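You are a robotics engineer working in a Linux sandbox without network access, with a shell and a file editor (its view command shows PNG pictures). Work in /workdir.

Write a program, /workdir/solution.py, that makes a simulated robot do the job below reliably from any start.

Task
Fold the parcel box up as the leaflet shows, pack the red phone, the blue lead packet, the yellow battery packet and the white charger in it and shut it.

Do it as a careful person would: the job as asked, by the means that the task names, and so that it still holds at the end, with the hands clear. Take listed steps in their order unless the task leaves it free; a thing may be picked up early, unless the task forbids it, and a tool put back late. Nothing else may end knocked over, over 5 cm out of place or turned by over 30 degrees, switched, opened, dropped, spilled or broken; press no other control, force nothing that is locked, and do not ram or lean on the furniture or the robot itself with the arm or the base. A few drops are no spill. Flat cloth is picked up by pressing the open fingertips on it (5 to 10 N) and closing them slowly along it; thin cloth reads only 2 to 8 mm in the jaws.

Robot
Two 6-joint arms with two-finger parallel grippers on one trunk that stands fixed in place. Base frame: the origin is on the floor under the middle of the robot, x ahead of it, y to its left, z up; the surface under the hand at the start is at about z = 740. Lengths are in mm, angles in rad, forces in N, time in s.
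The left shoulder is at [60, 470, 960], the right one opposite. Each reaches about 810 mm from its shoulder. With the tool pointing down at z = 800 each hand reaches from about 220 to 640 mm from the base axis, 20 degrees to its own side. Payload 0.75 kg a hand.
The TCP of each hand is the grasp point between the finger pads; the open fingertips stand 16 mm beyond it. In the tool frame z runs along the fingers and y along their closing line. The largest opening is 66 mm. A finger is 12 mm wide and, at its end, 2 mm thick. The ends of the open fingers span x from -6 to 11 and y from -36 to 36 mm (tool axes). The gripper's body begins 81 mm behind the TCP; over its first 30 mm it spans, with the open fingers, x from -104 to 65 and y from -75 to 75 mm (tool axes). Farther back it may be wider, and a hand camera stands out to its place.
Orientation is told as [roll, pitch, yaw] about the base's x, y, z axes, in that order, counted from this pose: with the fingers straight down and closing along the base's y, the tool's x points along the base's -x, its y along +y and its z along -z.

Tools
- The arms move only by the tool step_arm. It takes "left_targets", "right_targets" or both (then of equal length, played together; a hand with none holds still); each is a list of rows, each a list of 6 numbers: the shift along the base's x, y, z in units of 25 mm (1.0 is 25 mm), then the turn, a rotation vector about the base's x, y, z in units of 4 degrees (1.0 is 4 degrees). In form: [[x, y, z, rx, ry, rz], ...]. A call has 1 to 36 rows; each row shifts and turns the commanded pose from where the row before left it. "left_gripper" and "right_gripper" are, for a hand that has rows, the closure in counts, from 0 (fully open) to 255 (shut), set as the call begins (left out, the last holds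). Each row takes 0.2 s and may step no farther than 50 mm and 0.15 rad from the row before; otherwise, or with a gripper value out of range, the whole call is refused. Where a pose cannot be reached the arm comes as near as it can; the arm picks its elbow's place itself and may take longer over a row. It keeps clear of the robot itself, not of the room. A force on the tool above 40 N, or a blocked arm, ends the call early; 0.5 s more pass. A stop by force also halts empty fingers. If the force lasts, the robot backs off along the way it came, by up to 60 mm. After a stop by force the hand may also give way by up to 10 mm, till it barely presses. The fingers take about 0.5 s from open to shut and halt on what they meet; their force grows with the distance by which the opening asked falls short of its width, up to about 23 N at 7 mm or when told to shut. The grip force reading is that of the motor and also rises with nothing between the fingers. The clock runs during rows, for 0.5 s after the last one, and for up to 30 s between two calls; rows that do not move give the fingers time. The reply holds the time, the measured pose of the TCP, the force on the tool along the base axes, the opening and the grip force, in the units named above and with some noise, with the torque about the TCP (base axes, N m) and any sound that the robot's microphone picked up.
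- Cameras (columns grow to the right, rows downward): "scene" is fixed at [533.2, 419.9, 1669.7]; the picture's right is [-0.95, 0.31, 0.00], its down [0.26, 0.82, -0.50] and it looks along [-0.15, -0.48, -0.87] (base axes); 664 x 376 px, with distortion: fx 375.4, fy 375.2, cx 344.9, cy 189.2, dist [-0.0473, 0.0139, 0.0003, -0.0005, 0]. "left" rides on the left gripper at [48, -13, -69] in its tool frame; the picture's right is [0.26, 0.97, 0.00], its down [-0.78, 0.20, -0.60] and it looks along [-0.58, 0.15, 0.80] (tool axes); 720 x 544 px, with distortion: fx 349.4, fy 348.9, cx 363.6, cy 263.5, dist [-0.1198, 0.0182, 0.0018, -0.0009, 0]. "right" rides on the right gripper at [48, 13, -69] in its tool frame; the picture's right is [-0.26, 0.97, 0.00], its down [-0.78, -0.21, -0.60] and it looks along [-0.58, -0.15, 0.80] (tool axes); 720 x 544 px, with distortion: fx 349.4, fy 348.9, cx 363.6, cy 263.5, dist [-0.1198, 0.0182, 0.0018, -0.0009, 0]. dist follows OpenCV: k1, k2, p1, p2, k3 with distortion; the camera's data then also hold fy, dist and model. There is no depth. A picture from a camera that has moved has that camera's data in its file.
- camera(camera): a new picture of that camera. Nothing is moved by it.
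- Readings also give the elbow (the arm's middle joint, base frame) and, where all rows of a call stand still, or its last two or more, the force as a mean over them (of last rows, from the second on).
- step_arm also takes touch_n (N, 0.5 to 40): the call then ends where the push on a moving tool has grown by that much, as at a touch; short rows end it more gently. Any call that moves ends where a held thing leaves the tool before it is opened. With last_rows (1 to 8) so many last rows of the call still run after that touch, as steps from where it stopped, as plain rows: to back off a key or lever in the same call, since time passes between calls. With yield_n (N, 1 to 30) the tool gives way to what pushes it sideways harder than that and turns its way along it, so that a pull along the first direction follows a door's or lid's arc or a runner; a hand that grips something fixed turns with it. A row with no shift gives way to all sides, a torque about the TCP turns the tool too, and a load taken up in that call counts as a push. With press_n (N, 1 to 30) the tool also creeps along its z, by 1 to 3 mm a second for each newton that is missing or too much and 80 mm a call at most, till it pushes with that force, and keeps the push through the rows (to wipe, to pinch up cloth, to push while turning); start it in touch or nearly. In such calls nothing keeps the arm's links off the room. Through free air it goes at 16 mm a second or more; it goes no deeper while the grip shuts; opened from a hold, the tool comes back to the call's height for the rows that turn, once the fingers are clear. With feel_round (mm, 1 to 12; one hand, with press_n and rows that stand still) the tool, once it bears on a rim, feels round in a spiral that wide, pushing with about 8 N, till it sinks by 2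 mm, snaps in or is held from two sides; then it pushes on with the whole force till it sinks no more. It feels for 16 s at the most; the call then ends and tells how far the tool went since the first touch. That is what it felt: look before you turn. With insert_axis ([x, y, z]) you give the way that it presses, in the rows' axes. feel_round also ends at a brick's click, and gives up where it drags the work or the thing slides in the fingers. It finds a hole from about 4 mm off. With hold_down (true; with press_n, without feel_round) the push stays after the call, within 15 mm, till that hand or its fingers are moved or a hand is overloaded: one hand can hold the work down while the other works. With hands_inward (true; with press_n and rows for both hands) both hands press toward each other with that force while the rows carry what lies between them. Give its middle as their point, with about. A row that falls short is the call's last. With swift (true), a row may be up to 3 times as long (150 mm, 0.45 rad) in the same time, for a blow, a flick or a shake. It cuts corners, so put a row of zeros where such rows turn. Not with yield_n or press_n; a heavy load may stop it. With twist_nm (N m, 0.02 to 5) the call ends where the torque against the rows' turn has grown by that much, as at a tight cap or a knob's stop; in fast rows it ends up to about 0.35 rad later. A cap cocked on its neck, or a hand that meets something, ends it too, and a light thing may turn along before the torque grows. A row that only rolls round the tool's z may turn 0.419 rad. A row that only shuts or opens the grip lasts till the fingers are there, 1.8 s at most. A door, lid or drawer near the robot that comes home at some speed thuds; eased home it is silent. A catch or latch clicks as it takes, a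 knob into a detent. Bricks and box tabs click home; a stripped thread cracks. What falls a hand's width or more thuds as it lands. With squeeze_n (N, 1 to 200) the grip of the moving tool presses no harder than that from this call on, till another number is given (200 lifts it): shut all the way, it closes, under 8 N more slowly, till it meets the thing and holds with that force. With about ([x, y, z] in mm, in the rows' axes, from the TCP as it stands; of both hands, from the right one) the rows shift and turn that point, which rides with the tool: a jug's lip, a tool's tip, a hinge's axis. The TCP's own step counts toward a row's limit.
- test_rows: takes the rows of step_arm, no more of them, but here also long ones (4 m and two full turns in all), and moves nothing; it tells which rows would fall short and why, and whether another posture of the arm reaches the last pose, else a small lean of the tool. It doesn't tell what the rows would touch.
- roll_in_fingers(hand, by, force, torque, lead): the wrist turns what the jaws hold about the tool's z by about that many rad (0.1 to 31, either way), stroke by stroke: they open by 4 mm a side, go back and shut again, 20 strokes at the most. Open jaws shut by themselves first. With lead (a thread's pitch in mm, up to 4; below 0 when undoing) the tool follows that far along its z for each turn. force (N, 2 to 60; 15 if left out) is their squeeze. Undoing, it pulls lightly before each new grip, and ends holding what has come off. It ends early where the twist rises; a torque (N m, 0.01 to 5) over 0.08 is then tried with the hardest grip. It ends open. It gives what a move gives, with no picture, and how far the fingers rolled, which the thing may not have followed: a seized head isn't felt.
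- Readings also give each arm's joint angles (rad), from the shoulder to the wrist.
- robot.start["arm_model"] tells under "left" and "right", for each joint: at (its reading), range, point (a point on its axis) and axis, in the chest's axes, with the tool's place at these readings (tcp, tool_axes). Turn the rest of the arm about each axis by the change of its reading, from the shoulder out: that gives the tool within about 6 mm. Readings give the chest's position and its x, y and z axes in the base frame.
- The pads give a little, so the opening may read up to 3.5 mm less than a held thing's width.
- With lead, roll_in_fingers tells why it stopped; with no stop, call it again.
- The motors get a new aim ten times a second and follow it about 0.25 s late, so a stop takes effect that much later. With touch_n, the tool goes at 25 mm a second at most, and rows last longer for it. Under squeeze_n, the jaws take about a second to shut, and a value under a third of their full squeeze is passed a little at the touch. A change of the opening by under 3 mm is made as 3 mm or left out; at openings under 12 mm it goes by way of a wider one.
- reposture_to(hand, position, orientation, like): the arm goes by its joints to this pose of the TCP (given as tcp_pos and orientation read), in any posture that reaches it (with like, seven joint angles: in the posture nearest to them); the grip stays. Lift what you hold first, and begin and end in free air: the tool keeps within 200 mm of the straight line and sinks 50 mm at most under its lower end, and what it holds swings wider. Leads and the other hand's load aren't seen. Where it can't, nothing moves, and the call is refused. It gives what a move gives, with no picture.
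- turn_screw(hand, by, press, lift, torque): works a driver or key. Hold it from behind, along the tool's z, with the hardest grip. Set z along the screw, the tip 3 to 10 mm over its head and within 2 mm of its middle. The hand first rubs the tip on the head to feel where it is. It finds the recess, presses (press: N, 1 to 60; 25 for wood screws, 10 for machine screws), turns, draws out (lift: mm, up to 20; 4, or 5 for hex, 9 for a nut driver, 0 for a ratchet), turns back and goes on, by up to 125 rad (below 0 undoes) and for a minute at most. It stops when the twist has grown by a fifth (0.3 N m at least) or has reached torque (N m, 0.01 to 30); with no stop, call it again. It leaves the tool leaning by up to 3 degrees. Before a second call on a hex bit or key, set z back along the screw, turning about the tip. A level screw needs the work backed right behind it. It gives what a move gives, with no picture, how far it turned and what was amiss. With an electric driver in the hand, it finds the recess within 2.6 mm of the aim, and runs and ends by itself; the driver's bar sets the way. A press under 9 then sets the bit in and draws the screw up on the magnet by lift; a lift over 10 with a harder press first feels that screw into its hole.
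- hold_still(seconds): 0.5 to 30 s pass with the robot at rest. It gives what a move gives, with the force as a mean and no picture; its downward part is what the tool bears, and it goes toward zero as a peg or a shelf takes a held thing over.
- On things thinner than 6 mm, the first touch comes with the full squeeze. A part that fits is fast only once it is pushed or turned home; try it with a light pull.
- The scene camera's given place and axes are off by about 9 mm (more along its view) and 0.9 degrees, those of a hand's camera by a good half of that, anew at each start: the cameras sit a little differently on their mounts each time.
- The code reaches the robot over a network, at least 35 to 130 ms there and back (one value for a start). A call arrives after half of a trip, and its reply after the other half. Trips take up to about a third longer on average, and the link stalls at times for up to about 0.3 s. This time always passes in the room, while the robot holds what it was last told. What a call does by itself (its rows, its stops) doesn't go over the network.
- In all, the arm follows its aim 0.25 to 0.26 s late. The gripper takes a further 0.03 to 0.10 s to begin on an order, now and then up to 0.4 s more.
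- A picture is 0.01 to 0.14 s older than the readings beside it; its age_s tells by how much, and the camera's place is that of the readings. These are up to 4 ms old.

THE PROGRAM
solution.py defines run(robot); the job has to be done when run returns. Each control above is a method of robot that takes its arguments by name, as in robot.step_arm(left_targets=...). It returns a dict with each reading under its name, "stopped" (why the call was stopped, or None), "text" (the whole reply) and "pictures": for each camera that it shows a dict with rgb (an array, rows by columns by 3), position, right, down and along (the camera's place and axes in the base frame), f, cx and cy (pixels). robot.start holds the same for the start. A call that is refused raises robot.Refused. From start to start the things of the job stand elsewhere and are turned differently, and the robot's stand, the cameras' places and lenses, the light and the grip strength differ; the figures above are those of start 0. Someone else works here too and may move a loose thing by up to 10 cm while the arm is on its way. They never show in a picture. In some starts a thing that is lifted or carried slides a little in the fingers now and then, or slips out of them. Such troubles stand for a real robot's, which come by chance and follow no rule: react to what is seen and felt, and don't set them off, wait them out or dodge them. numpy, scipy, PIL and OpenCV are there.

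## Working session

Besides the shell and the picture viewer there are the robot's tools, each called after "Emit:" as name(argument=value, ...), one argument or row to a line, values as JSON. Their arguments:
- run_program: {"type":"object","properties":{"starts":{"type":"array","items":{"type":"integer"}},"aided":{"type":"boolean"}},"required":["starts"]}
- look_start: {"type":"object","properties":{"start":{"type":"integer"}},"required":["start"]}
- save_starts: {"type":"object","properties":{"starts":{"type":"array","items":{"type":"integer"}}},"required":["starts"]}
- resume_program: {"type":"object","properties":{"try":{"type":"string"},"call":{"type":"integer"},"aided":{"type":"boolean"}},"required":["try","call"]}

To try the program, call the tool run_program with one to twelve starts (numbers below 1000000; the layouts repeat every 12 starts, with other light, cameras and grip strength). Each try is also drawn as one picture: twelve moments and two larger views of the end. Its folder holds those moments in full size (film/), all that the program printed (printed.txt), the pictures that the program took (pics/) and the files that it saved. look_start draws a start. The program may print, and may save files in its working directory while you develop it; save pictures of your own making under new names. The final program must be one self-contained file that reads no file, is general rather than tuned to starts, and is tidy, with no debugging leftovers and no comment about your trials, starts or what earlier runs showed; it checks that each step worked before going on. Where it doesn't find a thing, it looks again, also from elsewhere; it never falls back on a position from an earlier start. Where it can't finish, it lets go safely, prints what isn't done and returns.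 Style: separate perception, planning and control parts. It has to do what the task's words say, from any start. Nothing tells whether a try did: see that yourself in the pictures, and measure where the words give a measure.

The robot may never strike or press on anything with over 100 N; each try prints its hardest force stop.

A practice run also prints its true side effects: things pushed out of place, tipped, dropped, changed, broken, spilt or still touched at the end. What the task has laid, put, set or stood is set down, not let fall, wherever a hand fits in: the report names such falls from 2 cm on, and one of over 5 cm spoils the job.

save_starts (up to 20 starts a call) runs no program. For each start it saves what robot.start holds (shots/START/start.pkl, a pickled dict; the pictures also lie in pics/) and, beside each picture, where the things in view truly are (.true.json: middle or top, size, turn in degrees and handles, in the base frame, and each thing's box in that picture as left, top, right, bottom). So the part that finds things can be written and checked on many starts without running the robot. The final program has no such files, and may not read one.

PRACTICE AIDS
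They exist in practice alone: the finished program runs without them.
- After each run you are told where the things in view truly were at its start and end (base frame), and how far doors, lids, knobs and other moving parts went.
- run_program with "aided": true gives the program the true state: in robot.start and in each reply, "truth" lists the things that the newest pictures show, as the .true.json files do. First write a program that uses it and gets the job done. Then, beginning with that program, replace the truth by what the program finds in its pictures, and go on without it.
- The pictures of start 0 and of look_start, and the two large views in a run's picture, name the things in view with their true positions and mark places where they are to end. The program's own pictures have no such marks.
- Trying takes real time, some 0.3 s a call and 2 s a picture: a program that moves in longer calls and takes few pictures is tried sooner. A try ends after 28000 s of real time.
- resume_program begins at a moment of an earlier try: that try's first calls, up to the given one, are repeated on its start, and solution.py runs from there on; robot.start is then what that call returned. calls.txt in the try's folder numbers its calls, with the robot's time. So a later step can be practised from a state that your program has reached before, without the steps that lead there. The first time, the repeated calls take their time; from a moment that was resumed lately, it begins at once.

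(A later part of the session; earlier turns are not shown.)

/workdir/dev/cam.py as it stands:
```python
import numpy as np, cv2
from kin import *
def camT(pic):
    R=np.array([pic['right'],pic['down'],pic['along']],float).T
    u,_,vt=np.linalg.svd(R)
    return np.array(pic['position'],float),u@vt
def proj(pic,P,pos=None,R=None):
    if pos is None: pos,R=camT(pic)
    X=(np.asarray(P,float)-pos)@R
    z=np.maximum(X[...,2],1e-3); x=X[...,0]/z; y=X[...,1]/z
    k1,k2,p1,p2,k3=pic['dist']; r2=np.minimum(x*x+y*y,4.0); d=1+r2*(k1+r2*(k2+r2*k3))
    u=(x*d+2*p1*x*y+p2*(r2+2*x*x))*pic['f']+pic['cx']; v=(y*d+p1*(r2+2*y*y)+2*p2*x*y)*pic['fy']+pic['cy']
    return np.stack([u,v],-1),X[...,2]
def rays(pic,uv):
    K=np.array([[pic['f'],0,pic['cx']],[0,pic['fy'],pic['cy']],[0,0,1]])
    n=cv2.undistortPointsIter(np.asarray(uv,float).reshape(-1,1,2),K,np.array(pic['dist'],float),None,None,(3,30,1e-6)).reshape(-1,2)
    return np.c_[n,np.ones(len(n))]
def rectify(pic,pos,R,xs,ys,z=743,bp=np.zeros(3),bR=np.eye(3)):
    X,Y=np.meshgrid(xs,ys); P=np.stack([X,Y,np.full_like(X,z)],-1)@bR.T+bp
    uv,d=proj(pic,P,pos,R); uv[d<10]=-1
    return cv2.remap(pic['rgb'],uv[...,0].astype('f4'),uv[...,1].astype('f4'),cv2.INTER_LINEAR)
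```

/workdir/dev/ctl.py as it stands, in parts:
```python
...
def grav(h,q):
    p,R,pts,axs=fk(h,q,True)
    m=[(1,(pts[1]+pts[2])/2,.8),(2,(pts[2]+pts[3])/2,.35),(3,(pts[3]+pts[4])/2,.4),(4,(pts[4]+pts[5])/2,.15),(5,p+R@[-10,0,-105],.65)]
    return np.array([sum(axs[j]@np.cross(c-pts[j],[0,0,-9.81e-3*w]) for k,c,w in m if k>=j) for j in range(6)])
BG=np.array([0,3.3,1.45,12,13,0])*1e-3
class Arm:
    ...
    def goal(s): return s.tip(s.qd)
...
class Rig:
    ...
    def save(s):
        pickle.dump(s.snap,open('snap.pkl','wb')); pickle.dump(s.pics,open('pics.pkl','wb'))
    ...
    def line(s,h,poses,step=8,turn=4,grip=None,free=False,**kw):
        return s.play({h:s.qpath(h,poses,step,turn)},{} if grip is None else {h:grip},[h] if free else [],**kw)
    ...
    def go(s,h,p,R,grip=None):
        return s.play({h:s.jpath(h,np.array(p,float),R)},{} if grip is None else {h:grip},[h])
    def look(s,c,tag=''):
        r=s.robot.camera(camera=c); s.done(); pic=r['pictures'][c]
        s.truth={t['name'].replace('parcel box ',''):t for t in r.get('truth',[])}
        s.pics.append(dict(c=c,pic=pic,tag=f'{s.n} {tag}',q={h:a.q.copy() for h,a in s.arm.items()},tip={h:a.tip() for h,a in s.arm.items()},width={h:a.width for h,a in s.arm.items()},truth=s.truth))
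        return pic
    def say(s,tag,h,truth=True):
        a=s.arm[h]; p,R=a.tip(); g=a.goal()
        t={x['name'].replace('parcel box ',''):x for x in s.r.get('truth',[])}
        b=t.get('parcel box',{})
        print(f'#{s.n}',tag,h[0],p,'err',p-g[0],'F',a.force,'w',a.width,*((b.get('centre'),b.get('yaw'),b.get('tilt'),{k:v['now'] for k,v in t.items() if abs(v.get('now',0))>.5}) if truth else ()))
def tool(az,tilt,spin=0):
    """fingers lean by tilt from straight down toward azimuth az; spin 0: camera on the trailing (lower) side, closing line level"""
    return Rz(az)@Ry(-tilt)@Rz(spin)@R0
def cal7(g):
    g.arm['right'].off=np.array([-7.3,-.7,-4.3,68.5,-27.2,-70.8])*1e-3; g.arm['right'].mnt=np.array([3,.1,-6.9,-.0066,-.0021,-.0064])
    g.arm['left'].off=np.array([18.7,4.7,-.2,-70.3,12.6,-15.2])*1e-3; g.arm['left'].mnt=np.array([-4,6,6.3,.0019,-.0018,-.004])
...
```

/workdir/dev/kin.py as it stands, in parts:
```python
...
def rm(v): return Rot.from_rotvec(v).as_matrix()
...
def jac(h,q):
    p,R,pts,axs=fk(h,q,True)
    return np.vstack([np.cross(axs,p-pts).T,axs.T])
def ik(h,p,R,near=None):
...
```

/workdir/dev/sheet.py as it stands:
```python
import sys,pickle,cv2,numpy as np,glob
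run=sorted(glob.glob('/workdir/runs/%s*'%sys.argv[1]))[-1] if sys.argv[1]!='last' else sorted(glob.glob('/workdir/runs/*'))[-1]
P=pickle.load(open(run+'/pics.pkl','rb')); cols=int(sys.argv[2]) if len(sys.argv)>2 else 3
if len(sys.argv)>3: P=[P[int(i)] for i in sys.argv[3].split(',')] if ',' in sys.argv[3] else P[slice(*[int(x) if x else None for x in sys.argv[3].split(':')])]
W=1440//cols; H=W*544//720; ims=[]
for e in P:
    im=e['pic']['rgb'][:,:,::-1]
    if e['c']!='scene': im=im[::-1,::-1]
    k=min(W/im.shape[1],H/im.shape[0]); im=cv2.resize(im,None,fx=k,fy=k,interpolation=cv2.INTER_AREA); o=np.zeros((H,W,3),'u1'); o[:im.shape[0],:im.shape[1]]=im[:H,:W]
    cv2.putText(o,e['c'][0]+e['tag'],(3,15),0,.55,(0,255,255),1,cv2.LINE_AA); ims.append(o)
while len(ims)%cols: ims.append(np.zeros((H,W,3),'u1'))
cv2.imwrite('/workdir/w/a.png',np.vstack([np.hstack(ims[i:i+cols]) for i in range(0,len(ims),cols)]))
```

View /workdir/w/a.png

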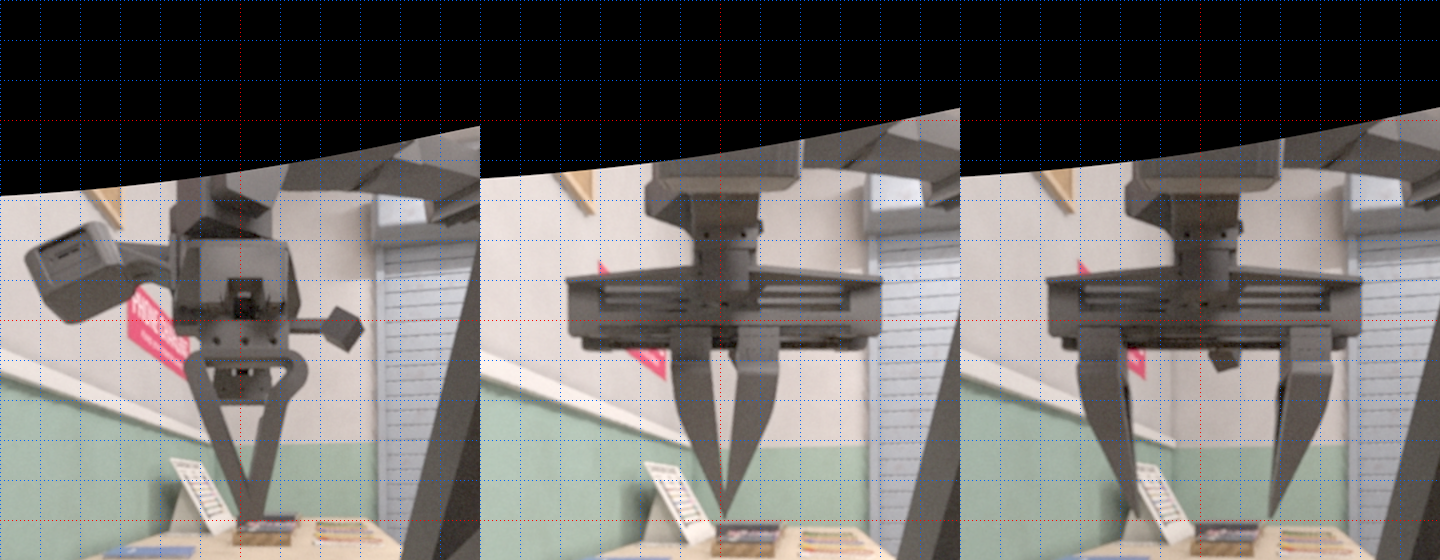

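```bash
cd /workdir
python3 - <<'EOF'
import sys; sys.path.insert(0,'dev')
from ctl import *
out=[]
for s,z in ((1,833),(3,833),(5,833),(7,833),(1,740),(0,740)):
    d=pickle.load(open(f'shots/{s}/start.pkl','rb')); p=d['pictures']['scene']
    xs=np.arange(-250,950,2.5); ys=np.arange(750,-750,-2.5)
    im=rectify(p,*camT(p),xs,ys,z)[:,:,::-1].copy()
    for k in range(-200,950,100): im[::4,int((k+250)/2.5)]=(0,0,255) if k==0 else (255,255,0)
    for k in range(-700,750,100): im[int((750-k)/2.5),::4]=(0,0,255) if k==0 else (255,255,0)
    out.append(im)
cv2.imwrite('w/a.png',np.vstack([np.hstack(out[:3]),np.hstack(out[3:])]))
EOF
```

```text
(no output)
```

View /workdir/w/a.png

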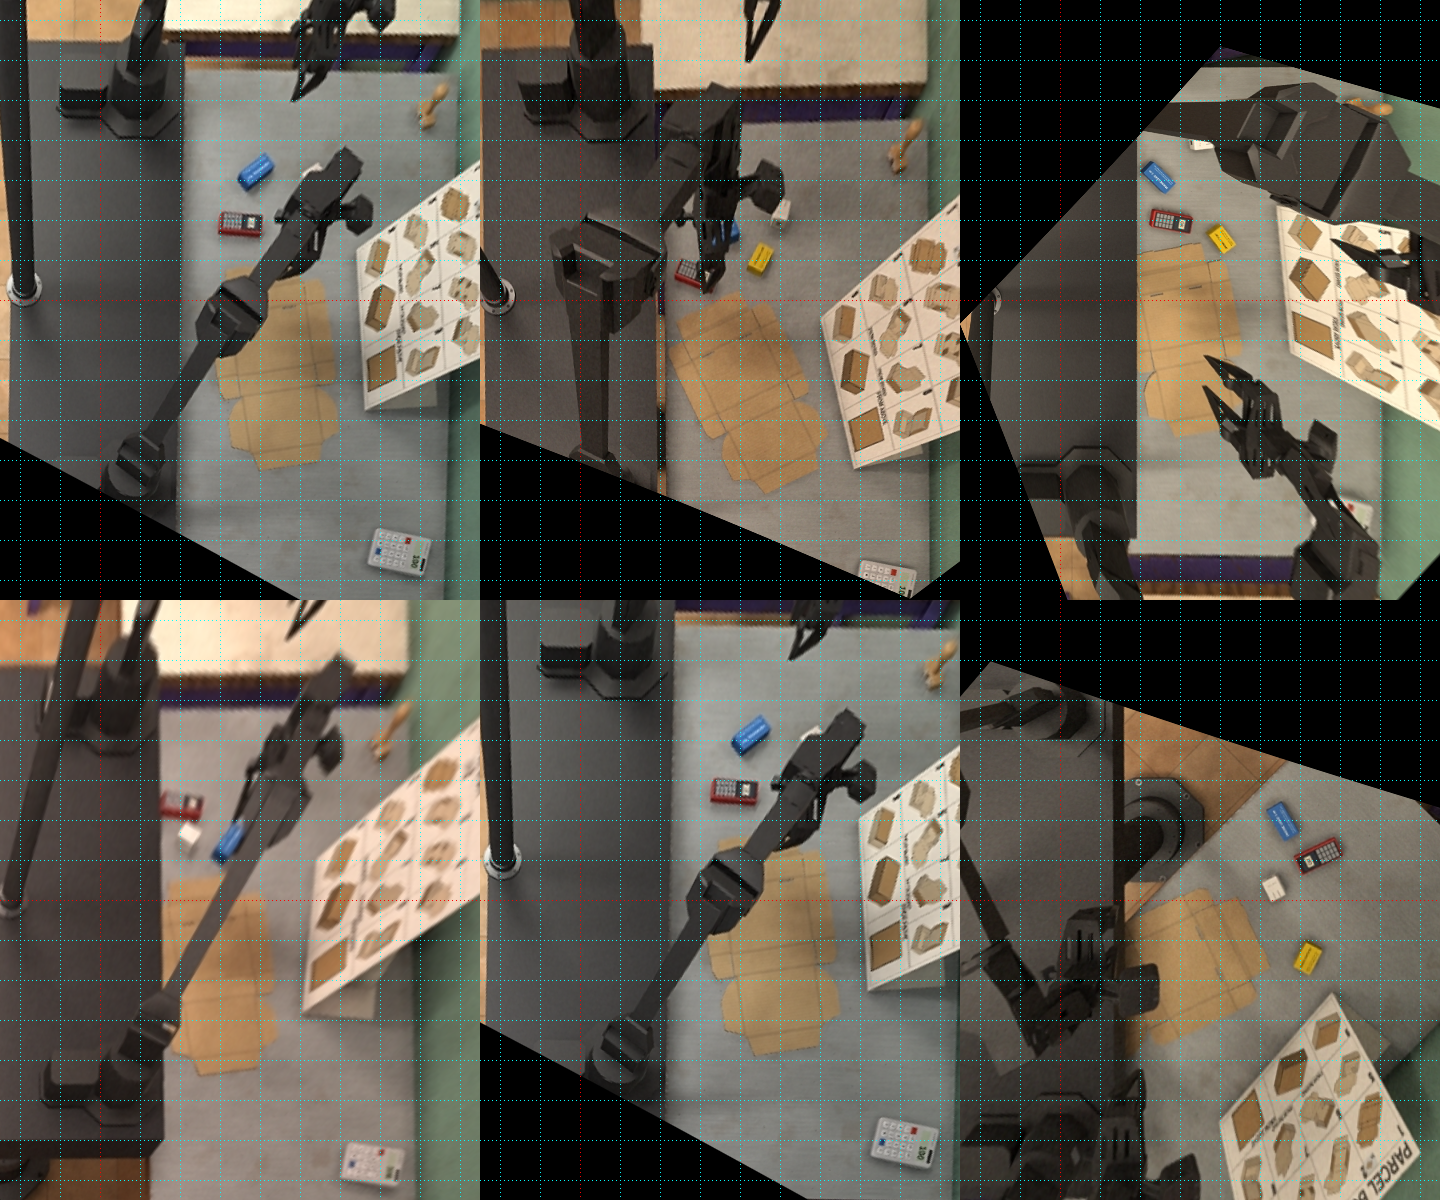

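```bash
cd /workdir
cat >> dev/ctl.py <<'EOF'
def at(p,R,pt): return (np.asarray(p,float)-R@np.asarray(pt,float),R)
def boxpose(g,c='scene'):
    g.look(c); b=g.truth['parcel box']; g.st['bp']=np.array(b['centre'][:2]+[740.]); g.st['yaw']=b['yaw']
def B(g,x,y,z): return g.st['bp']+Rz(g.st['yaw'])@np.array([x,y,z],float)
def T(g,az,tilt,spin=0): return tool(az+g.st['yaw'],tilt,spin)
EOF
cat > solution.py <<'EOF'
import sys; sys.path.insert(0,'/workdir/dev')
from ctl import *
def run(robot):
    g=Rig(robot); cal7(g)
    try:
        g.st['bp']=np.array([374,-13,740.]); g.st['yaw']=-173
        R=T(g,-90,25)
        g.go('right',B(g,0,30,60),R); g.say('a','right')
        for z in (10,3,-5,-15,-25):
            g.line('right',[(B(g,0,30,z),R)],free=z>5); g.say(f'z{z}','right')
        g.line('right',[(B(g,0,90,-25),R)]); boxpose(g); g.say('drag','right')
        R=T(g,90,55,90); pt=(0,-35*np.sign(R[2,1]),0)
        g.go('left',*at(B(g,0,-210,50),R,pt)); g.say('a','left')
        g.line('left',[at(B(g,0,-210,10),R,pt)],free=True); g.say('a','left')
        g.line('left',[at(B(g,0,-210,-6),R,pt)],step=4); g.say('a','left'); g.look('left')
        for y in (-198,-192,-186,-180):
            g.line('left',[at(B(g,0,y,-6),R,pt)],step=3); g.say(f'y{y}','left')
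        g.look('left')
        for z in (0,6,12,20):
            g.line('left',[at(B(g,0,-180,z),R,pt)],step=3); g.say(f'z{z}','left')
        g.look('left'); g.look('right')
    finally: g.save()
EOF
```

```text
(no output)
```

Emit:
run_program(
  starts=[7],
  aided=true,
)

```text
start 7: the program ran to its end; ended at 30 s after 23 calls; force stops 0; side effects: px box is still touched; px box inner is still touched; picture: runs/007_start7/film.png
truly, at the start (base frame, mm): parcel box middle [374.0, -13.0, 741.0], turned -173.0 degrees; red phone middle [289.0, 369.0, 748.0], turned -99.0 degrees; parcel box inside top [375.0, -14.0, 743.0], turned -173.0 degrees; blue lead packet middle [414.0, 263.0, 750.0], turned 144.0 degrees; yellow battery packet middle [570.0, 366.0, 748.0], turned 21.0 degrees; white charger middle [302.0, 276.0, 752.0], turned 53.0 degrees; parcel box right side middle [246.0, -28.0, 741.0], turned to 0.0 degrees (shut 90.0, open 0.0); parcel box right front ear middle [233.0, 79.0, 741.0], turned to -0.0 degrees (shut 90.0, open 0.0); parcel box front wall middle [361.0, 96.0, 741.0], turned to -0.0 degrees (shut 90.0, open 0.0); parcel box wall top middle [358.0, 127.0, 741.0], turned to -0.0 degrees (shut 90.0, open 0.0); parcel box right back ear middle [259.0, -135.0, 741.0], turned to 0.0 degrees (shut 90.0, open 0.0); parcel box inner wall middle [354.0, 157.0, 741.0], turned to -0.0 degrees (shut 90.0, open 0.0); parcel box back wall middle [387.0, -121.0, 741.0], turned to -0.0 degrees (shut 90.0, open 0.0); parcel box left side middle [503.0, 3.0, 741.0], turned to 0.0 degrees (shut 90.0, open 0.0); parcel box left front ear middle [490.0, 110.0, 741.0], turned to -0.0 degrees (shut 90.0, open 0.0); parcel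 box right lid wing middle [283.0, -242.0, 741.0], turned to 0.0 degrees (shut 90.0, open 0.0)
truly, at the end (base frame, mm): parcel box middle [393.0, -56.0, 741.0], turned -174.0 degrees; red phone middle [289.0, 369.0, 748.0], turned -99.0 degrees; parcel box inside top [394.0, -58.0, 743.0], turned -174.0 degrees; blue lead packet middle [416.0, 262.0, 750.0], turned 147.0 degrees; yellow battery packet middle [570.0, 366.0, 748.0], turned 21.0 degrees; white charger middle [302.0, 276.0, 752.0], turned 53.0 degrees; parcel box inner wall middle [376.0, 113.0, 751.0], turned to 4.5 degrees (shut 90.0, open 0.0); parcel box back wall middle [405.0, -165.0, 741.0], turned to 0.1 degrees (shut 90.0, open 0.0); parcel box wall top middle [379.0, 83.0, 745.0], turned to 4.7 degrees (shut 90.0, open 0.0); parcel box front wall middle [382.0, 52.0, 743.0], turned to 3.1 degrees (shut 90.0, open 0.0); parcel box right side middle [265.0, -70.0, 742.0], turned to 0.3 degrees (shut 90.0, open 0.0); parcel box left side middle [522.0, -43.0, 742.0], turned to 0.5 degrees (shut 90.0, open 0.0); parcel box left back ear middle [533.0, -150.0, 742.0], turned to 0.5 degrees (shut 90.0, open 0.0); parcel box right front ear middle [254.0, 37.0, 742.0], turned to 0.3 degrees (shut 90.0, open 0.0); parcel box lid middle [416.0, -268.0, 742.0], turned to -0.1 degrees (shut 90.0, open 0.0); parcel box left front ear middle [510.0, 64.0, 742.0], turned to 0.2 degrees (shut 90.0, open 0.0)
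truly, parts that move: parcel box right side turns from 90 (shut) to 0 (open) degrees: 0 at the start, 0 to 0.3 on the way, 0.3 at the end; parcel box right front ear turns from 90 (shut) to 0 (open) degrees: -0 at the start, -0 to 0.3 on the way, 0.3 at the end; parcel box front wall turns from 90 (shut) to 0 (open) degrees: -0 at the start, -0 to 3.1 on the way, 3.1 at the end; parcel box wall top turns from 90 (shut) to 0 (open) degrees: -0 at the start, -0.1 to 4.7 on the way, 4.7 at the end; parcel box right back ear turns from 90 (shut) to 0 (open) degrees: 0 at the start, 0 to 0.3 on the way, 0.3 at the end; parcel box inner wall turns from 90 (shut) to 0 (open) degrees: -0 at the start, -0.1 to 4.5 on the way, 4.5 at the end; parcel box back wall turns from 90 (shut) to 0 (open) degrees: -0 at the start, -0 to 0.2 on the way, 0.1 at the end; parcel box left side turns from 90 (shut) to 0 (open) degrees: 0 at the start, 0 to 0.5 on the way, 0.5 at the end
#1 a r [377.4 -42.4 797.4] err [-0.3  0.3 -2.6] F [ 6.8  7.9 -2.6] w 66.0 [374.0, -13.0, 741.0] -173.0 0 {}
#2 z10 r [377.9 -45.2 746.7] err [ 0.2 -2.4 -3.3] F [-0.5 -0.5  1.8] w 66.0 [374.0, -13.0, 741.0] -173.0 0 {}
#3 z3 r [377.8 -44.6 745.3] err [ 0.1 -1.8  2.3] F [-5.3 -8.4  9.6] w 66.0 [374.0, -12.0, 741.0] -173.0 0 {}
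#4 z-5 r [380.6 -40.9 745.2] err [ 3.   1.9 10.2] F [ -7.4 -10.1  15.9] w 66.0 [377.0, -8.0, 741.0] -173.0 0 {}
#5 z-15 r [383.9 -36.  745.7] err [ 6.2  6.8 20.7] F [ -8.4 -11.5  23.7] w 66.0 [381.0, -3.0, 741.0] -174.0 0 {}
#6 z-25 r [386.6 -32.9 746.1] err [ 8.9  9.9 31.1] F [-11.9 -16.4  32.6] w 66.0 [383.0, 0.0, 741.0] -174.0 0 {'front wall': 0.7}
#8 drag r [391.2 -82.3 747.1] err [ 6.3 20.  32.1] F [ 5.  12.  14.5] w 66.0 [386.0, -44.0, 741.0] -172.0 0 {}
#9 a l [356.  144.  816.2] err [-3.5 -0.1 -2.5] F [ 1.9 -0.8  1.9] w 66.0 [386.0, -45.0, 741.0] -172.0 0 {}
#10 a l [360.9 142.4 780.4] err [ 1.4 -1.6  1.8] F [-3.7  2.   5.3] w 66.0 [386.0, -46.0, 741.0] -172.0 0 {}
#11 a l [361.1 143.2 767.6] err [ 1.5 -0.9  5. ] F [-8.2  8.6 15.5] w 65.3 [386.0, -46.0, 741.0] -172.0 0 {}
#13 y-198 l [368.  135.8 767.7] err [6.8 3.6 5. ] F [-3.9  6.2  9.2] w 65.4 [387.0, -47.0, 741.0] -172.0 0 {}
#14 y-192 l [371.4 132.6 767.4] err [9.3 6.4 4.7] F [-4.1 13.4 13.9] w 65.5 [389.0, -50.0, 741.0] -173.0 0 {}
#15 y-186 l [374.9 128.7 767.6] err [12.   8.4  5. ] F [-5.8 19.1 15.7] w 65.7 [392.0, -54.0, 741.0] -174.0 0 {}
#16 y-180 l [377.8 127.  767.4] err [14.1 12.6  4.7] F [-5.6 21.3 17.5] w 65.8 [393.0, -56.0, 741.0] -174.0 0 {}
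#18 z0 l [374.  125.9 767.6] err [10.3 11.5 -1.1] F [ 5.7 10.2 -2.7] w 66.0 [393.0, -56.0, 741.0] -174.0 0 {}
#19 z6 l [365.9 124.8 768.3] err [ 2.1 10.4 -6.3] F [ 2.5  7.8 -7.5] w 66.0 [393.0, -56.0, 741.0] -174.0 0 {}
#20 z12 l [365.5 124.4 773.6] err [ 1.8 10.1 -7.1] F [ 3.8  8.3 -7.7] w 66.0 [393.0, -56.0, 741.0] -174.0 0 {'inner wall': 1.6, 'wall top': 1.7, 'front wall': 0.9}
#21 z20 l [366.2 123.3 782.6] err [ 2.4  8.9 -6.1] F [ 3.9  6.3 -6.5] w 66.0 [393.0, -56.0, 741.0] -174.0 0 {'inner wall': 4.3, 'wall top': 4.5, 'front wall': 2.8}
```

```bash
cd /workdir; python3 dev/sheet.py last 3; head -8 runs/007*/printed.txt
```

```text
#1 a r [377.4 -42.4 797.4] err [-0.3  0.3 -2.6] F [ 6.8  7.9 -2.6] w 66.0 [374.0, -13.0, 741.0] -173.0 0 {}
#2 z10 r [377.9 -45.2 746.7] err [ 0.2 -2.4 -3.3] F [-0.5 -0.5  1.8] w 66.0 [374.0, -13.0, 741.0] -173.0 0 {}
#3 z3 r [377.8 -44.6 745.3] err [ 0.1 -1.8  2.3] F [-5.3 -8.4  9.6] w 66.0 [374.0, -12.0, 741.0] -173.0 0 {}
#4 z-5 r [380.6 -40.9 745.2] err [ 3.   1.9 10.2] F [ -7.4 -10.1  15.9] w 66.0 [377.0, -8.0, 741.0] -173.0 0 {}
#5 z-15 r [383.9 -36.  745.7] err [ 6.2  6.8 20.7] F [ -8.4 -11.5  23.7] w 66.0 [381.0, -3.0, 741.0] -174.0 0 {}
#6 z-25 r [386.6 -32.9 746.1] err [ 8.9  9.9 31.1] F [-11.9 -16.4  32.6] w 66.0 [383.0, 0.0, 741.0] -174.0 0 {'front wall': 0.7}
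#8 drag r [391.2 -82.3 747.1] err [ 6.3 20.  32.1] F [ 5.  12.  14.5] w 66.0 [386.0, -44.0, 741.0] -172.0 0 {}
#9 a l [356.  144.  816.2] err [-3.5 -0.1 -2.5] F [ 1.9 -0.8  1.9] w 66.0 [386.0, -45.0, 741.0] -172.0 0 {}
```

View /workdir/w/a.png

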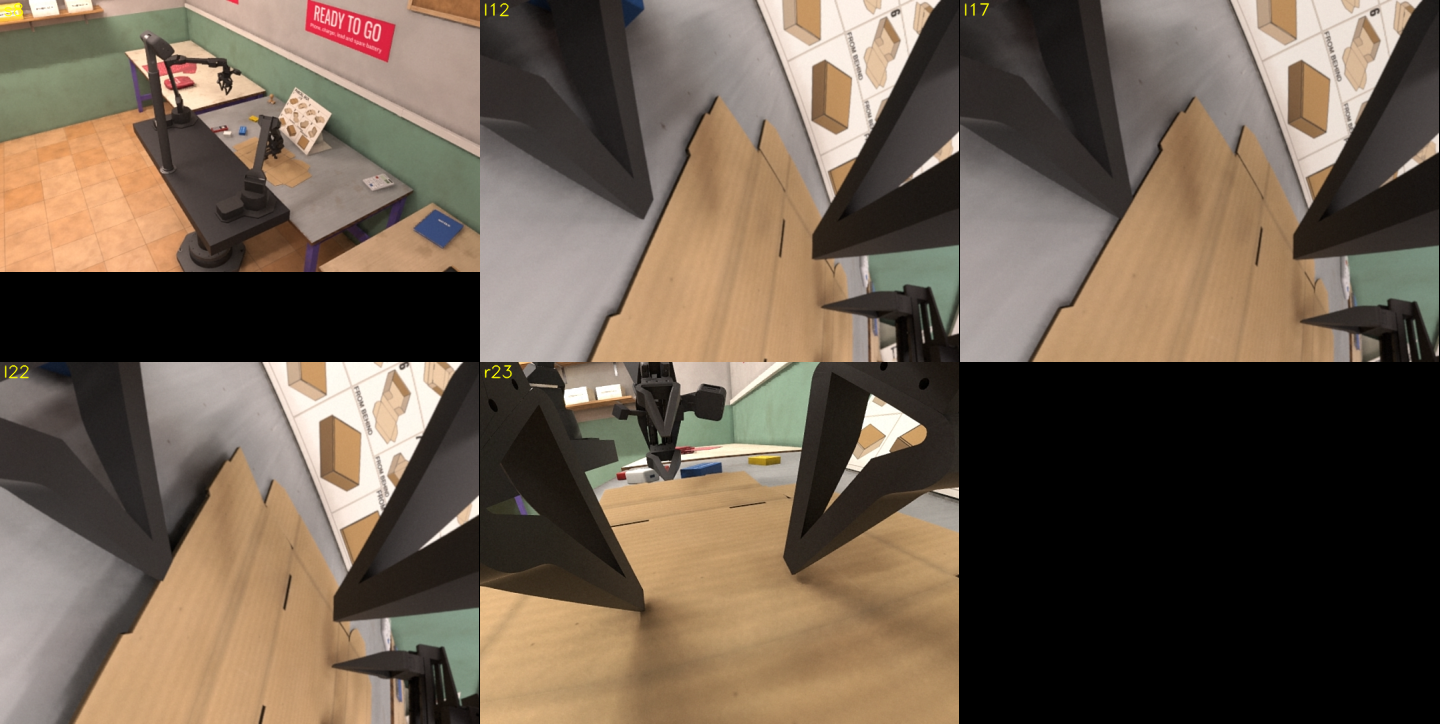

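```bash
cd /workdir; cat > solution.py <<'EOF'
import sys; sys.path.insert(0,'/workdir/dev')
from ctl import *
def run(robot):
    g=Rig(robot,('007_start7',23))
    try:
        boxpose(g,'right')
        R=T(g,90,55,90); pt=(0,-35*np.sign(R[2,1]),0)
        for y,z in ((-175,40),(-160,45),(-140,40),(-110,35),(-84,30)):
            g.line('left',[at(B(g,0,y,z),R,pt)],step=5); g.say(f'y{y}','left')
        g.look('left'); g.look('right')
        g.line('left',[at(B(g,0,-200,30),R,pt)],step=10); g.say(f'rel','left'); g.look('right')
        g.line('left',[g.arm['left'].goal()]*25); g.say(f'rel','left')
    finally: g.save()
EOF
```

```text
(no output)
```

Emit:
resume_program(
  try="007_start7",
  call=23,
  aided=true,
)

```text
start 7: the program ran to its end; ended at 48 s after 11 calls; force stops 0; side effects: px box is still touched; picture: runs/008_start7/film.png
truly, at the start (base frame, mm): parcel box middle [374.0, -13.0, 741.0], turned -173.0 degrees; red phone middle [289.0, 369.0, 748.0], turned -99.0 degrees; parcel box inside top [375.0, -14.0, 743.0], turned -173.0 degrees; blue lead packet middle [414.0, 263.0, 750.0], turned 144.0 degrees; yellow battery packet middle [570.0, 366.0, 748.0], turned 21.0 degrees; white charger middle [302.0, 276.0, 752.0], turned 53.0 degrees; parcel box right side middle [246.0, -28.0, 741.0], turned to 0.0 degrees (shut 90.0, open 0.0); parcel box right front ear middle [233.0, 79.0, 741.0], turned to -0.0 degrees (shut 90.0, open 0.0); parcel box front wall middle [361.0, 96.0, 741.0], turned to -0.0 degrees (shut 90.0, open 0.0); parcel box wall top middle [358.0, 127.0, 741.0], turned to -0.0 degrees (shut 90.0, open 0.0); parcel box right back ear middle [259.0, -135.0, 741.0], turned to 0.0 degrees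 (shut 90.0, open 0.0); parcel box inner wall middle [354.0, 157.0, 741.0], turned to -0.0 degrees (shut 90.0, open 0.0); parcel box back wall middle [387.0, -121.0, 741.0], turned to -0.0 degrees (shut 90.0, open 0.0); parcel box left side middle [503.0, 3.0, 741.0], turned to 0.0 degrees (shut 90.0, open 0.0); parcel box left front ear middle [490.0, 110.0, 741.0], turned to -0.0 degrees (shut 90.0, open 0.0); parcel box right lid wing middle [283.0, -242.0, 741.0], turned to 0.0 degrees (shut 90.0, open 0.0)
truly, at the end (base frame, mm): parcel box middle [398.0, -60.0, 741.0], turned -176.0 degrees; red phone middle [289.0, 369.0, 748.0], turned -99.0 degrees; parcel box inside top [398.0, -62.0, 743.0], turned -176.0 degrees; blue lead packet middle [416.0, 262.0, 750.0], turned 147.0 degrees; yellow battery packet middle [570.0, 366.0, 748.0], turned 21.0 degrees; white charger middle [302.0, 276.0, 752.0], turned 53.0 degrees; parcel box inner wall middle [388.0, 106.0, 755.0], turned to 29.7 degrees (shut 90.0, open 0.0); parcel box back wall middle [405.0, -169.0, 741.0], turned to 0.1 degrees (shut 90.0, open 0.0); parcel box wall top middle [389.0, 80.0, 742.0], turned to 0.9 degrees (shut 90.0, open 0.0); parcel box front wall middle [391.0, 49.0, 742.0], turned to -0.0 degrees (shut 90.0, open 0.0); parcel box right side middle [269.0, -68.0, 742.0], turned to 0.3 degrees (shut 90.0, open 0.0); parcel box left side middle [527.0, -52.0, 742.0], turned to 0.5 degrees (shut 90.0, open 0.0); parcel box left back ear middle [533.0, -160.0, 742.0], turned to 0.5 degrees (shut 90.0, open 0.0); parcel box right front ear middle [263.0, 39.0, 742.0], turned to 0.2 degrees (shut 90.0, open 0.0); parcel box lid middle [411.0, -273.0, 742.0], turned to -0.1 degrees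 (shut 90.0, open 0.0); parcel box left front ear middle [520.0, 55.0, 742.0], turned to 0.2 degrees (shut 90.0, open 0.0)
truly, parts that move: parcel box right side turns from 90 (shut) to 0 (open) degrees: 0 at the start, 0 to 0.3 on the way, 0.3 at the end; parcel box right front ear turns from 90 (shut) to 0 (open) degrees: -0 at the start, -0 to 0.3 on the way, 0.2 at the end; parcel box front wall turns from 90 (shut) to 0 (open) degrees: -0 at the start, -0.1 to 3.1 on the way, -0 at the end; parcel box wall top turns from 90 (shut) to 0 (open) degrees: -0 at the start, -0.1 to 15.3 on the way, 0.9 at the end; parcel box right back ear turns from 90 (shut) to 0 (open) degrees: 0 at the start, 0 to 0.3 on the way, 0.3 at the end; parcel box inner wall turns from 90 (shut) to 0 (open) degrees: -0 at the start, -0.1 to 62.9 on the way, 29.7 at the end; parcel box back wall turns from 90 (shut) to 0 (open) degrees: -0 at the start, -0 to 0.2 on the way, 0.1 at the end; parcel box left side turns from 90 (shut) to 0 (open) degrees: 0 at the start, 0 to 0.5 on the way, 0.5 at the end
#25 y-175 l [378.8 104.1 809.1] err [2.  6.  0.5] F [-5.9 11.9 -0.4] w 66.0 [398.0, -60.0, 741.0] -176.0 0 {'inner wall': 31.9, 'wall top': 15.3}
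#26 y-160 l [381.   83.1 820.7] err [ 2.7 -0.1  7. ] F [-5.4  8.3  8.3] w 65.3 [398.0, -61.0, 741.0] -176.0 0 {'inner wall': 62.9, 'wall top': 11.6}
#27 y-140 l [382.7  64.4 808.8] err [2.2 1.1 0.1] F [-4.3  4.9  3.3] w 66.0 [398.0, -60.0, 741.0] -176.0 0 {'inner wall': 30.6, 'wall top': 1.0}
#28 y-110 l [385.1  34.9 803.5] err [ 1.5  1.4 -0.1] F [-4.9  3.6  4. ] w 66.0 [398.0, -60.0, 741.0] -176.0 0 {'wall top': 1.0, 'inner wall': 30.6}
#29 y-84 l [386.9   9.4 799.2] err [0.5 1.8 0.5] F [-4.5  4.8  3.2] w 66.0 [398.0, -60.0, 741.0] -176.0 0 {'wall top': 1.0, 'inner wall': 30.6}
#32 rel l [374.3 124.8 797.9] err [ 0.1  1.9 -0.8] F [ 4.9 -3.5 -6. ] w 66.0 [398.0, -60.0, 741.0] -176.0 0 {'inner wall': 29.7, 'wall top': 0.9}
#34 rel l [373.8 125.4 798.6] err [-0.4  2.5 -0.1] F [ 3.6 -1.8 -6.3] w 66.0 [398.0, -60.0, 741.0] -176.0 0 {'inner wall': 29.7, 'wall top': 0.9}
```

```bash
cd /workdir; python3 dev/sheet.py last 3; tail -3 runs/008*/calls.txt
```

```text
32 42.1 s step_arm
33 42.1 s camera
34 47.8 s step_arm
```

View /workdir/w/a.png

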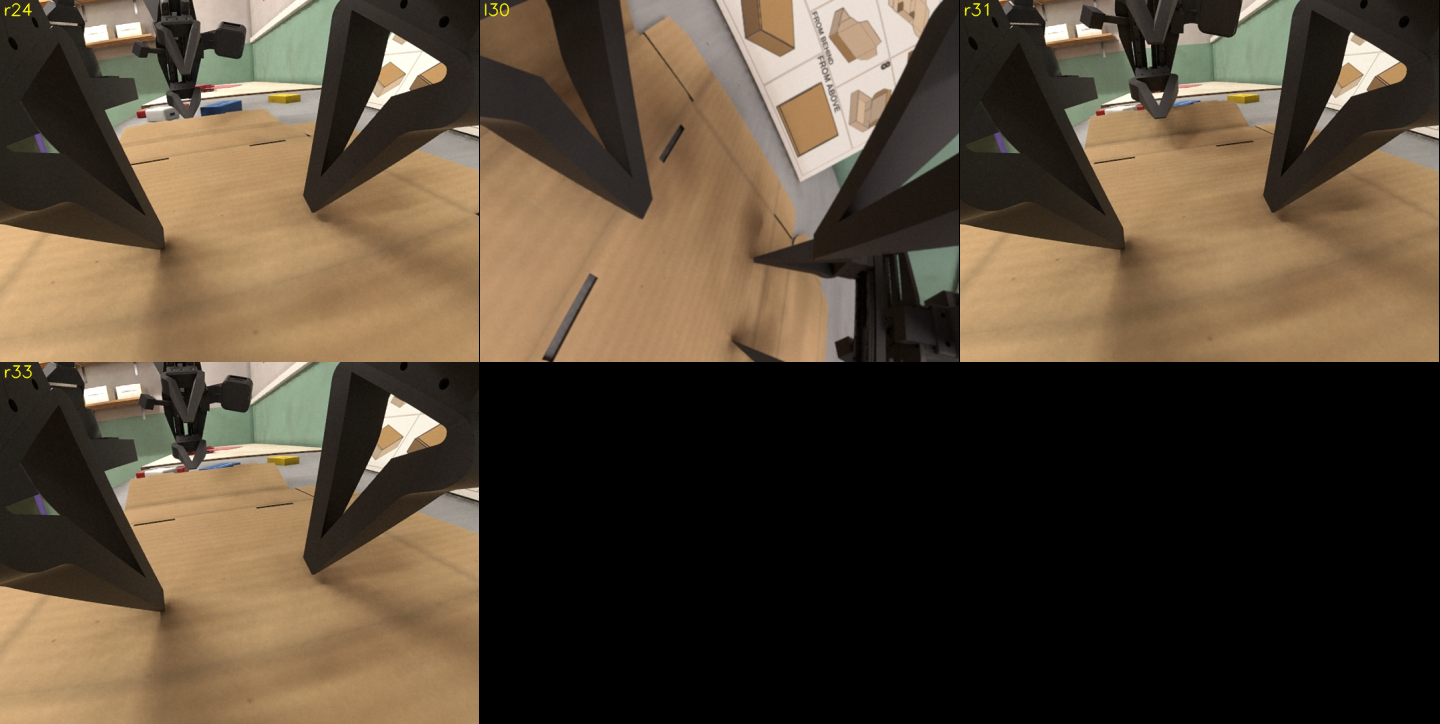

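```bash
cd /workdir
python3 - <<'EOF'
import sys; sys.path.insert(0,'dev')
from ctl import *
out=[]
for s in range(12):
    d=pickle.load(open(f'shots/{s}/start.pkl','rb')); p=d['pictures']['scene']
    xs=np.arange(80,800,2.); ys=np.arange(450,-550,-2.)
    im=rectify(p,*camT(p),xs,ys,740)[:,:,::-1].copy()
    for k in range(100,800,100): im[::4,int((k-80)/2)]=(0,0,255) if k in(200,600) else (255,255,0)
    for k in range(-500,450,100): im[int((450-k)/2),::4]=(0,0,255) if k==0 else (255,255,0)
    cv2.putText(im,str(s),(3,25),0,.9,(0,255,255),2)
    out.append(im)
cv2.imwrite('w/a.png',np.vstack([np.hstack(out[i:i+4]) for i in (0,4,8)]))
EOF
```

```text
(no output)
```

View /workdir/w/a.png

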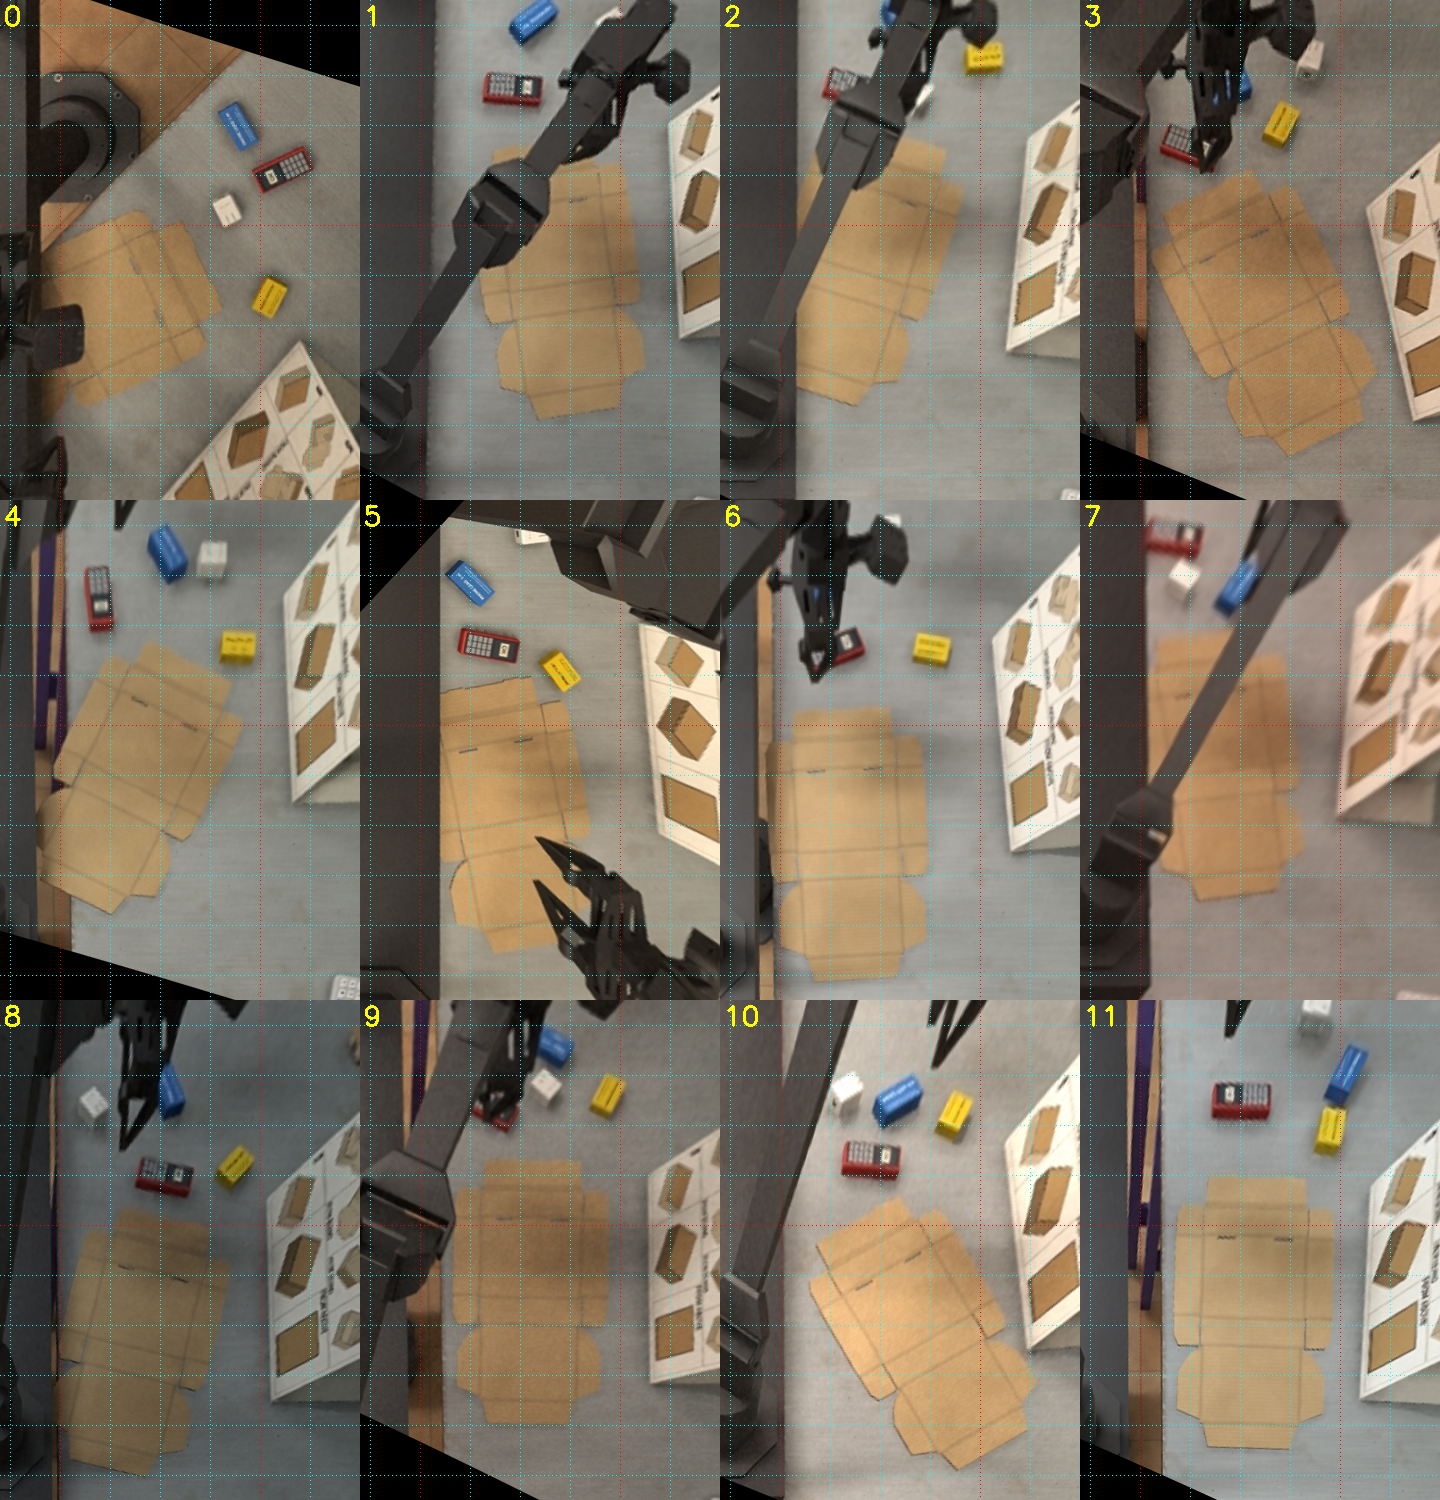

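```bash
cd /workdir
python3 - <<'EOF'
import sys; sys.path.insert(0,'dev')
from ctl import *
S=pickle.load(open('runs/008_start7/snap.pkl','rb'))
for n,h in ((2,'right'),(3,'right'),(4,'right'),(5,'right'),(6,'right'),(7,'right'),(10,'left'),(11,'left'),(13,'left'),(14,'left'),(15,'left'),(16,'left'),(20,'left'),(25,'left'),(26,'left')):
    a=pickle.loads(S[n])[0][h]; qc=ik(h,a.cmd[0]+a.x[:3],a.cmd[1]@rm(a.x[3:6]),a.q)
    J=jac(h,a.q); J[:3]/=1000
    print(n,'e',(a.q-qc-BG*grav(h,a.q))*1e3,'dir',a.dirn,'tau',J[:3].T@a.force,'Jz',J[2]*10)
EOF
```

```text
2 e [  1.9 -19.4  -2.   -4.6   1.9   2.9] dir [-1.   1.   0.6  1.  -1.  -1. ] tau [ 0.  -0.8 -0.2  0.1  0.1  0. ] Jz [ 0.  -5.1 -2.7  0.4 -0.2 -0. ]
3 e [  0.4 -28.5   6.1  -4.1   5.7   3.1] dir [-1.   1.   0.1  1.  -1.  -1. ] tau [-0.4 -2.9  1.2 -0.2  1.5 -0. ] Jz [ 0.  -5.1 -2.7  0.5 -0.2  0. ]
4 e [  0.8 -39.3   4.5  -6.5  12.1  17.4] dir [-1.   1.  -0.6  1.  -1.  -1. ] tau [-0.1 -5.7  0.5  0.   1.8 -0. ] Jz [ 0.  -5.2 -2.7  0.5 -0.2 -0. ]
5 e [  0.7 -54.7   1.4  -0.   16.5  17.8] dir [-1.  1. -1.  1. -1. -1.] tau [-0.1 -9.5 -1.1  0.3  1.9 -0. ] Jz [ 0.  -5.2 -2.7  0.5 -0.2 -0. ]
6 e [  0.4 -74.8   3.6   4.   16.2  20.5] dir [-1.  1. -1.  1. -1. -1.] tau [ -0.2 -13.   -1.4   0.4   2.6   0. ] Jz [ 0.  -5.3 -2.8  0.5 -0.2 -0. ]
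7 e [ 20.5 -35.3 -23.6  22.1   8.4  31.9] dir [-1. -1.  1.  1. -1. -1.] tau [ 2.  -9.5 -8.3  1.8 -1.4 -0. ] Jz [ 0.  -4.9 -2.5  0.5 -0.1 -0. ]
10 e [ -2.6 -21.2   6.8  -3.9  -3.5   5.9] dir [ 1.  1. -1.  1.  1. -1.] tau [ 0.5 -1.5  0.5 -0.3  0.8  0. ] Jz [ 0.  -4.2 -2.2  0.5  1.5 -0. ]
11 e [ -3.9 -32.5   9.3  -5.7  -2.6  16. ] dir [ 1.  1. -1.  1.  1. -1.] tau [-0.2 -4.5  1.3 -0.5  1.8 -0. ] Jz [ 0.  -4.2 -2.1  0.4  1.6 -0. ]
13 e [-18.  -31.5  11.2   4.2   7.4  -4.8] dir [ 1.  1. -1.  1. -1.  1.] tau [-0.8 -2.8  0.5 -0.1  0.9  0. ] Jz [ 0.  -4.3 -2.1  0.4  1.5 -0. ]
14 e [-25.7 -31.7  12.7   6.1   6.2 -13.2] dir [ 1.  1. -1.  1. -1.  1.] tau [-3.1 -4.3  0.9  0.1  0.7 -0. ] Jz [ 0.  -4.4 -2.2  0.4  1.5 -0. ]
15 e [-31.5 -33.5  11.9   4.5   2.  -10.4] dir [ 1.  1. -1.  1. -1.  1.] tau [-4.4 -4.4  2.1  0.   0.4  0. ] Jz [ 0.  -4.4 -2.2  0.4  1.5  0. ]
16 e [-40.6 -37.6  16.6   0.1  -3.4 -11.5] dir [ 1.  1. -1.  1. -1.  1.] tau [-5.3 -5.1  2.1  0.1  0.3 -0. ] Jz [ 0.  -4.5 -2.3  0.4  1.5  0. ]
20 e [-19.9  25.8   6.8  10.8  -7.  -17.7] dir [ 1. -1.  1. -1. -1.  1.] tau [-3.9  3.6  2.2  0.1 -2.4 -0. ] Jz [ 0.  -4.4 -2.3  0.4  1.5  0. ]
25 e [-14.2  10.3  20.    0.5  -2.9  -3. ] dir [ 1. -1. -1. -1. -1.  1.] tau [-1.9  1.7  4.3 -0.9 -0.8  0. ] Jz [ 0.  -4.7 -2.7  0.6  1.3 -0. ]
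26 e [ -5.3 -16.4  10.5   8.9   2.2  -1.4] dir [ 1.  0. -1. -1. -1.  1.] tau [-0.8 -2.9  0.9 -0.2  0.8 -0. ] Jz [ 0.  -4.8 -2.9  0.7  1.3 -0. ]
```

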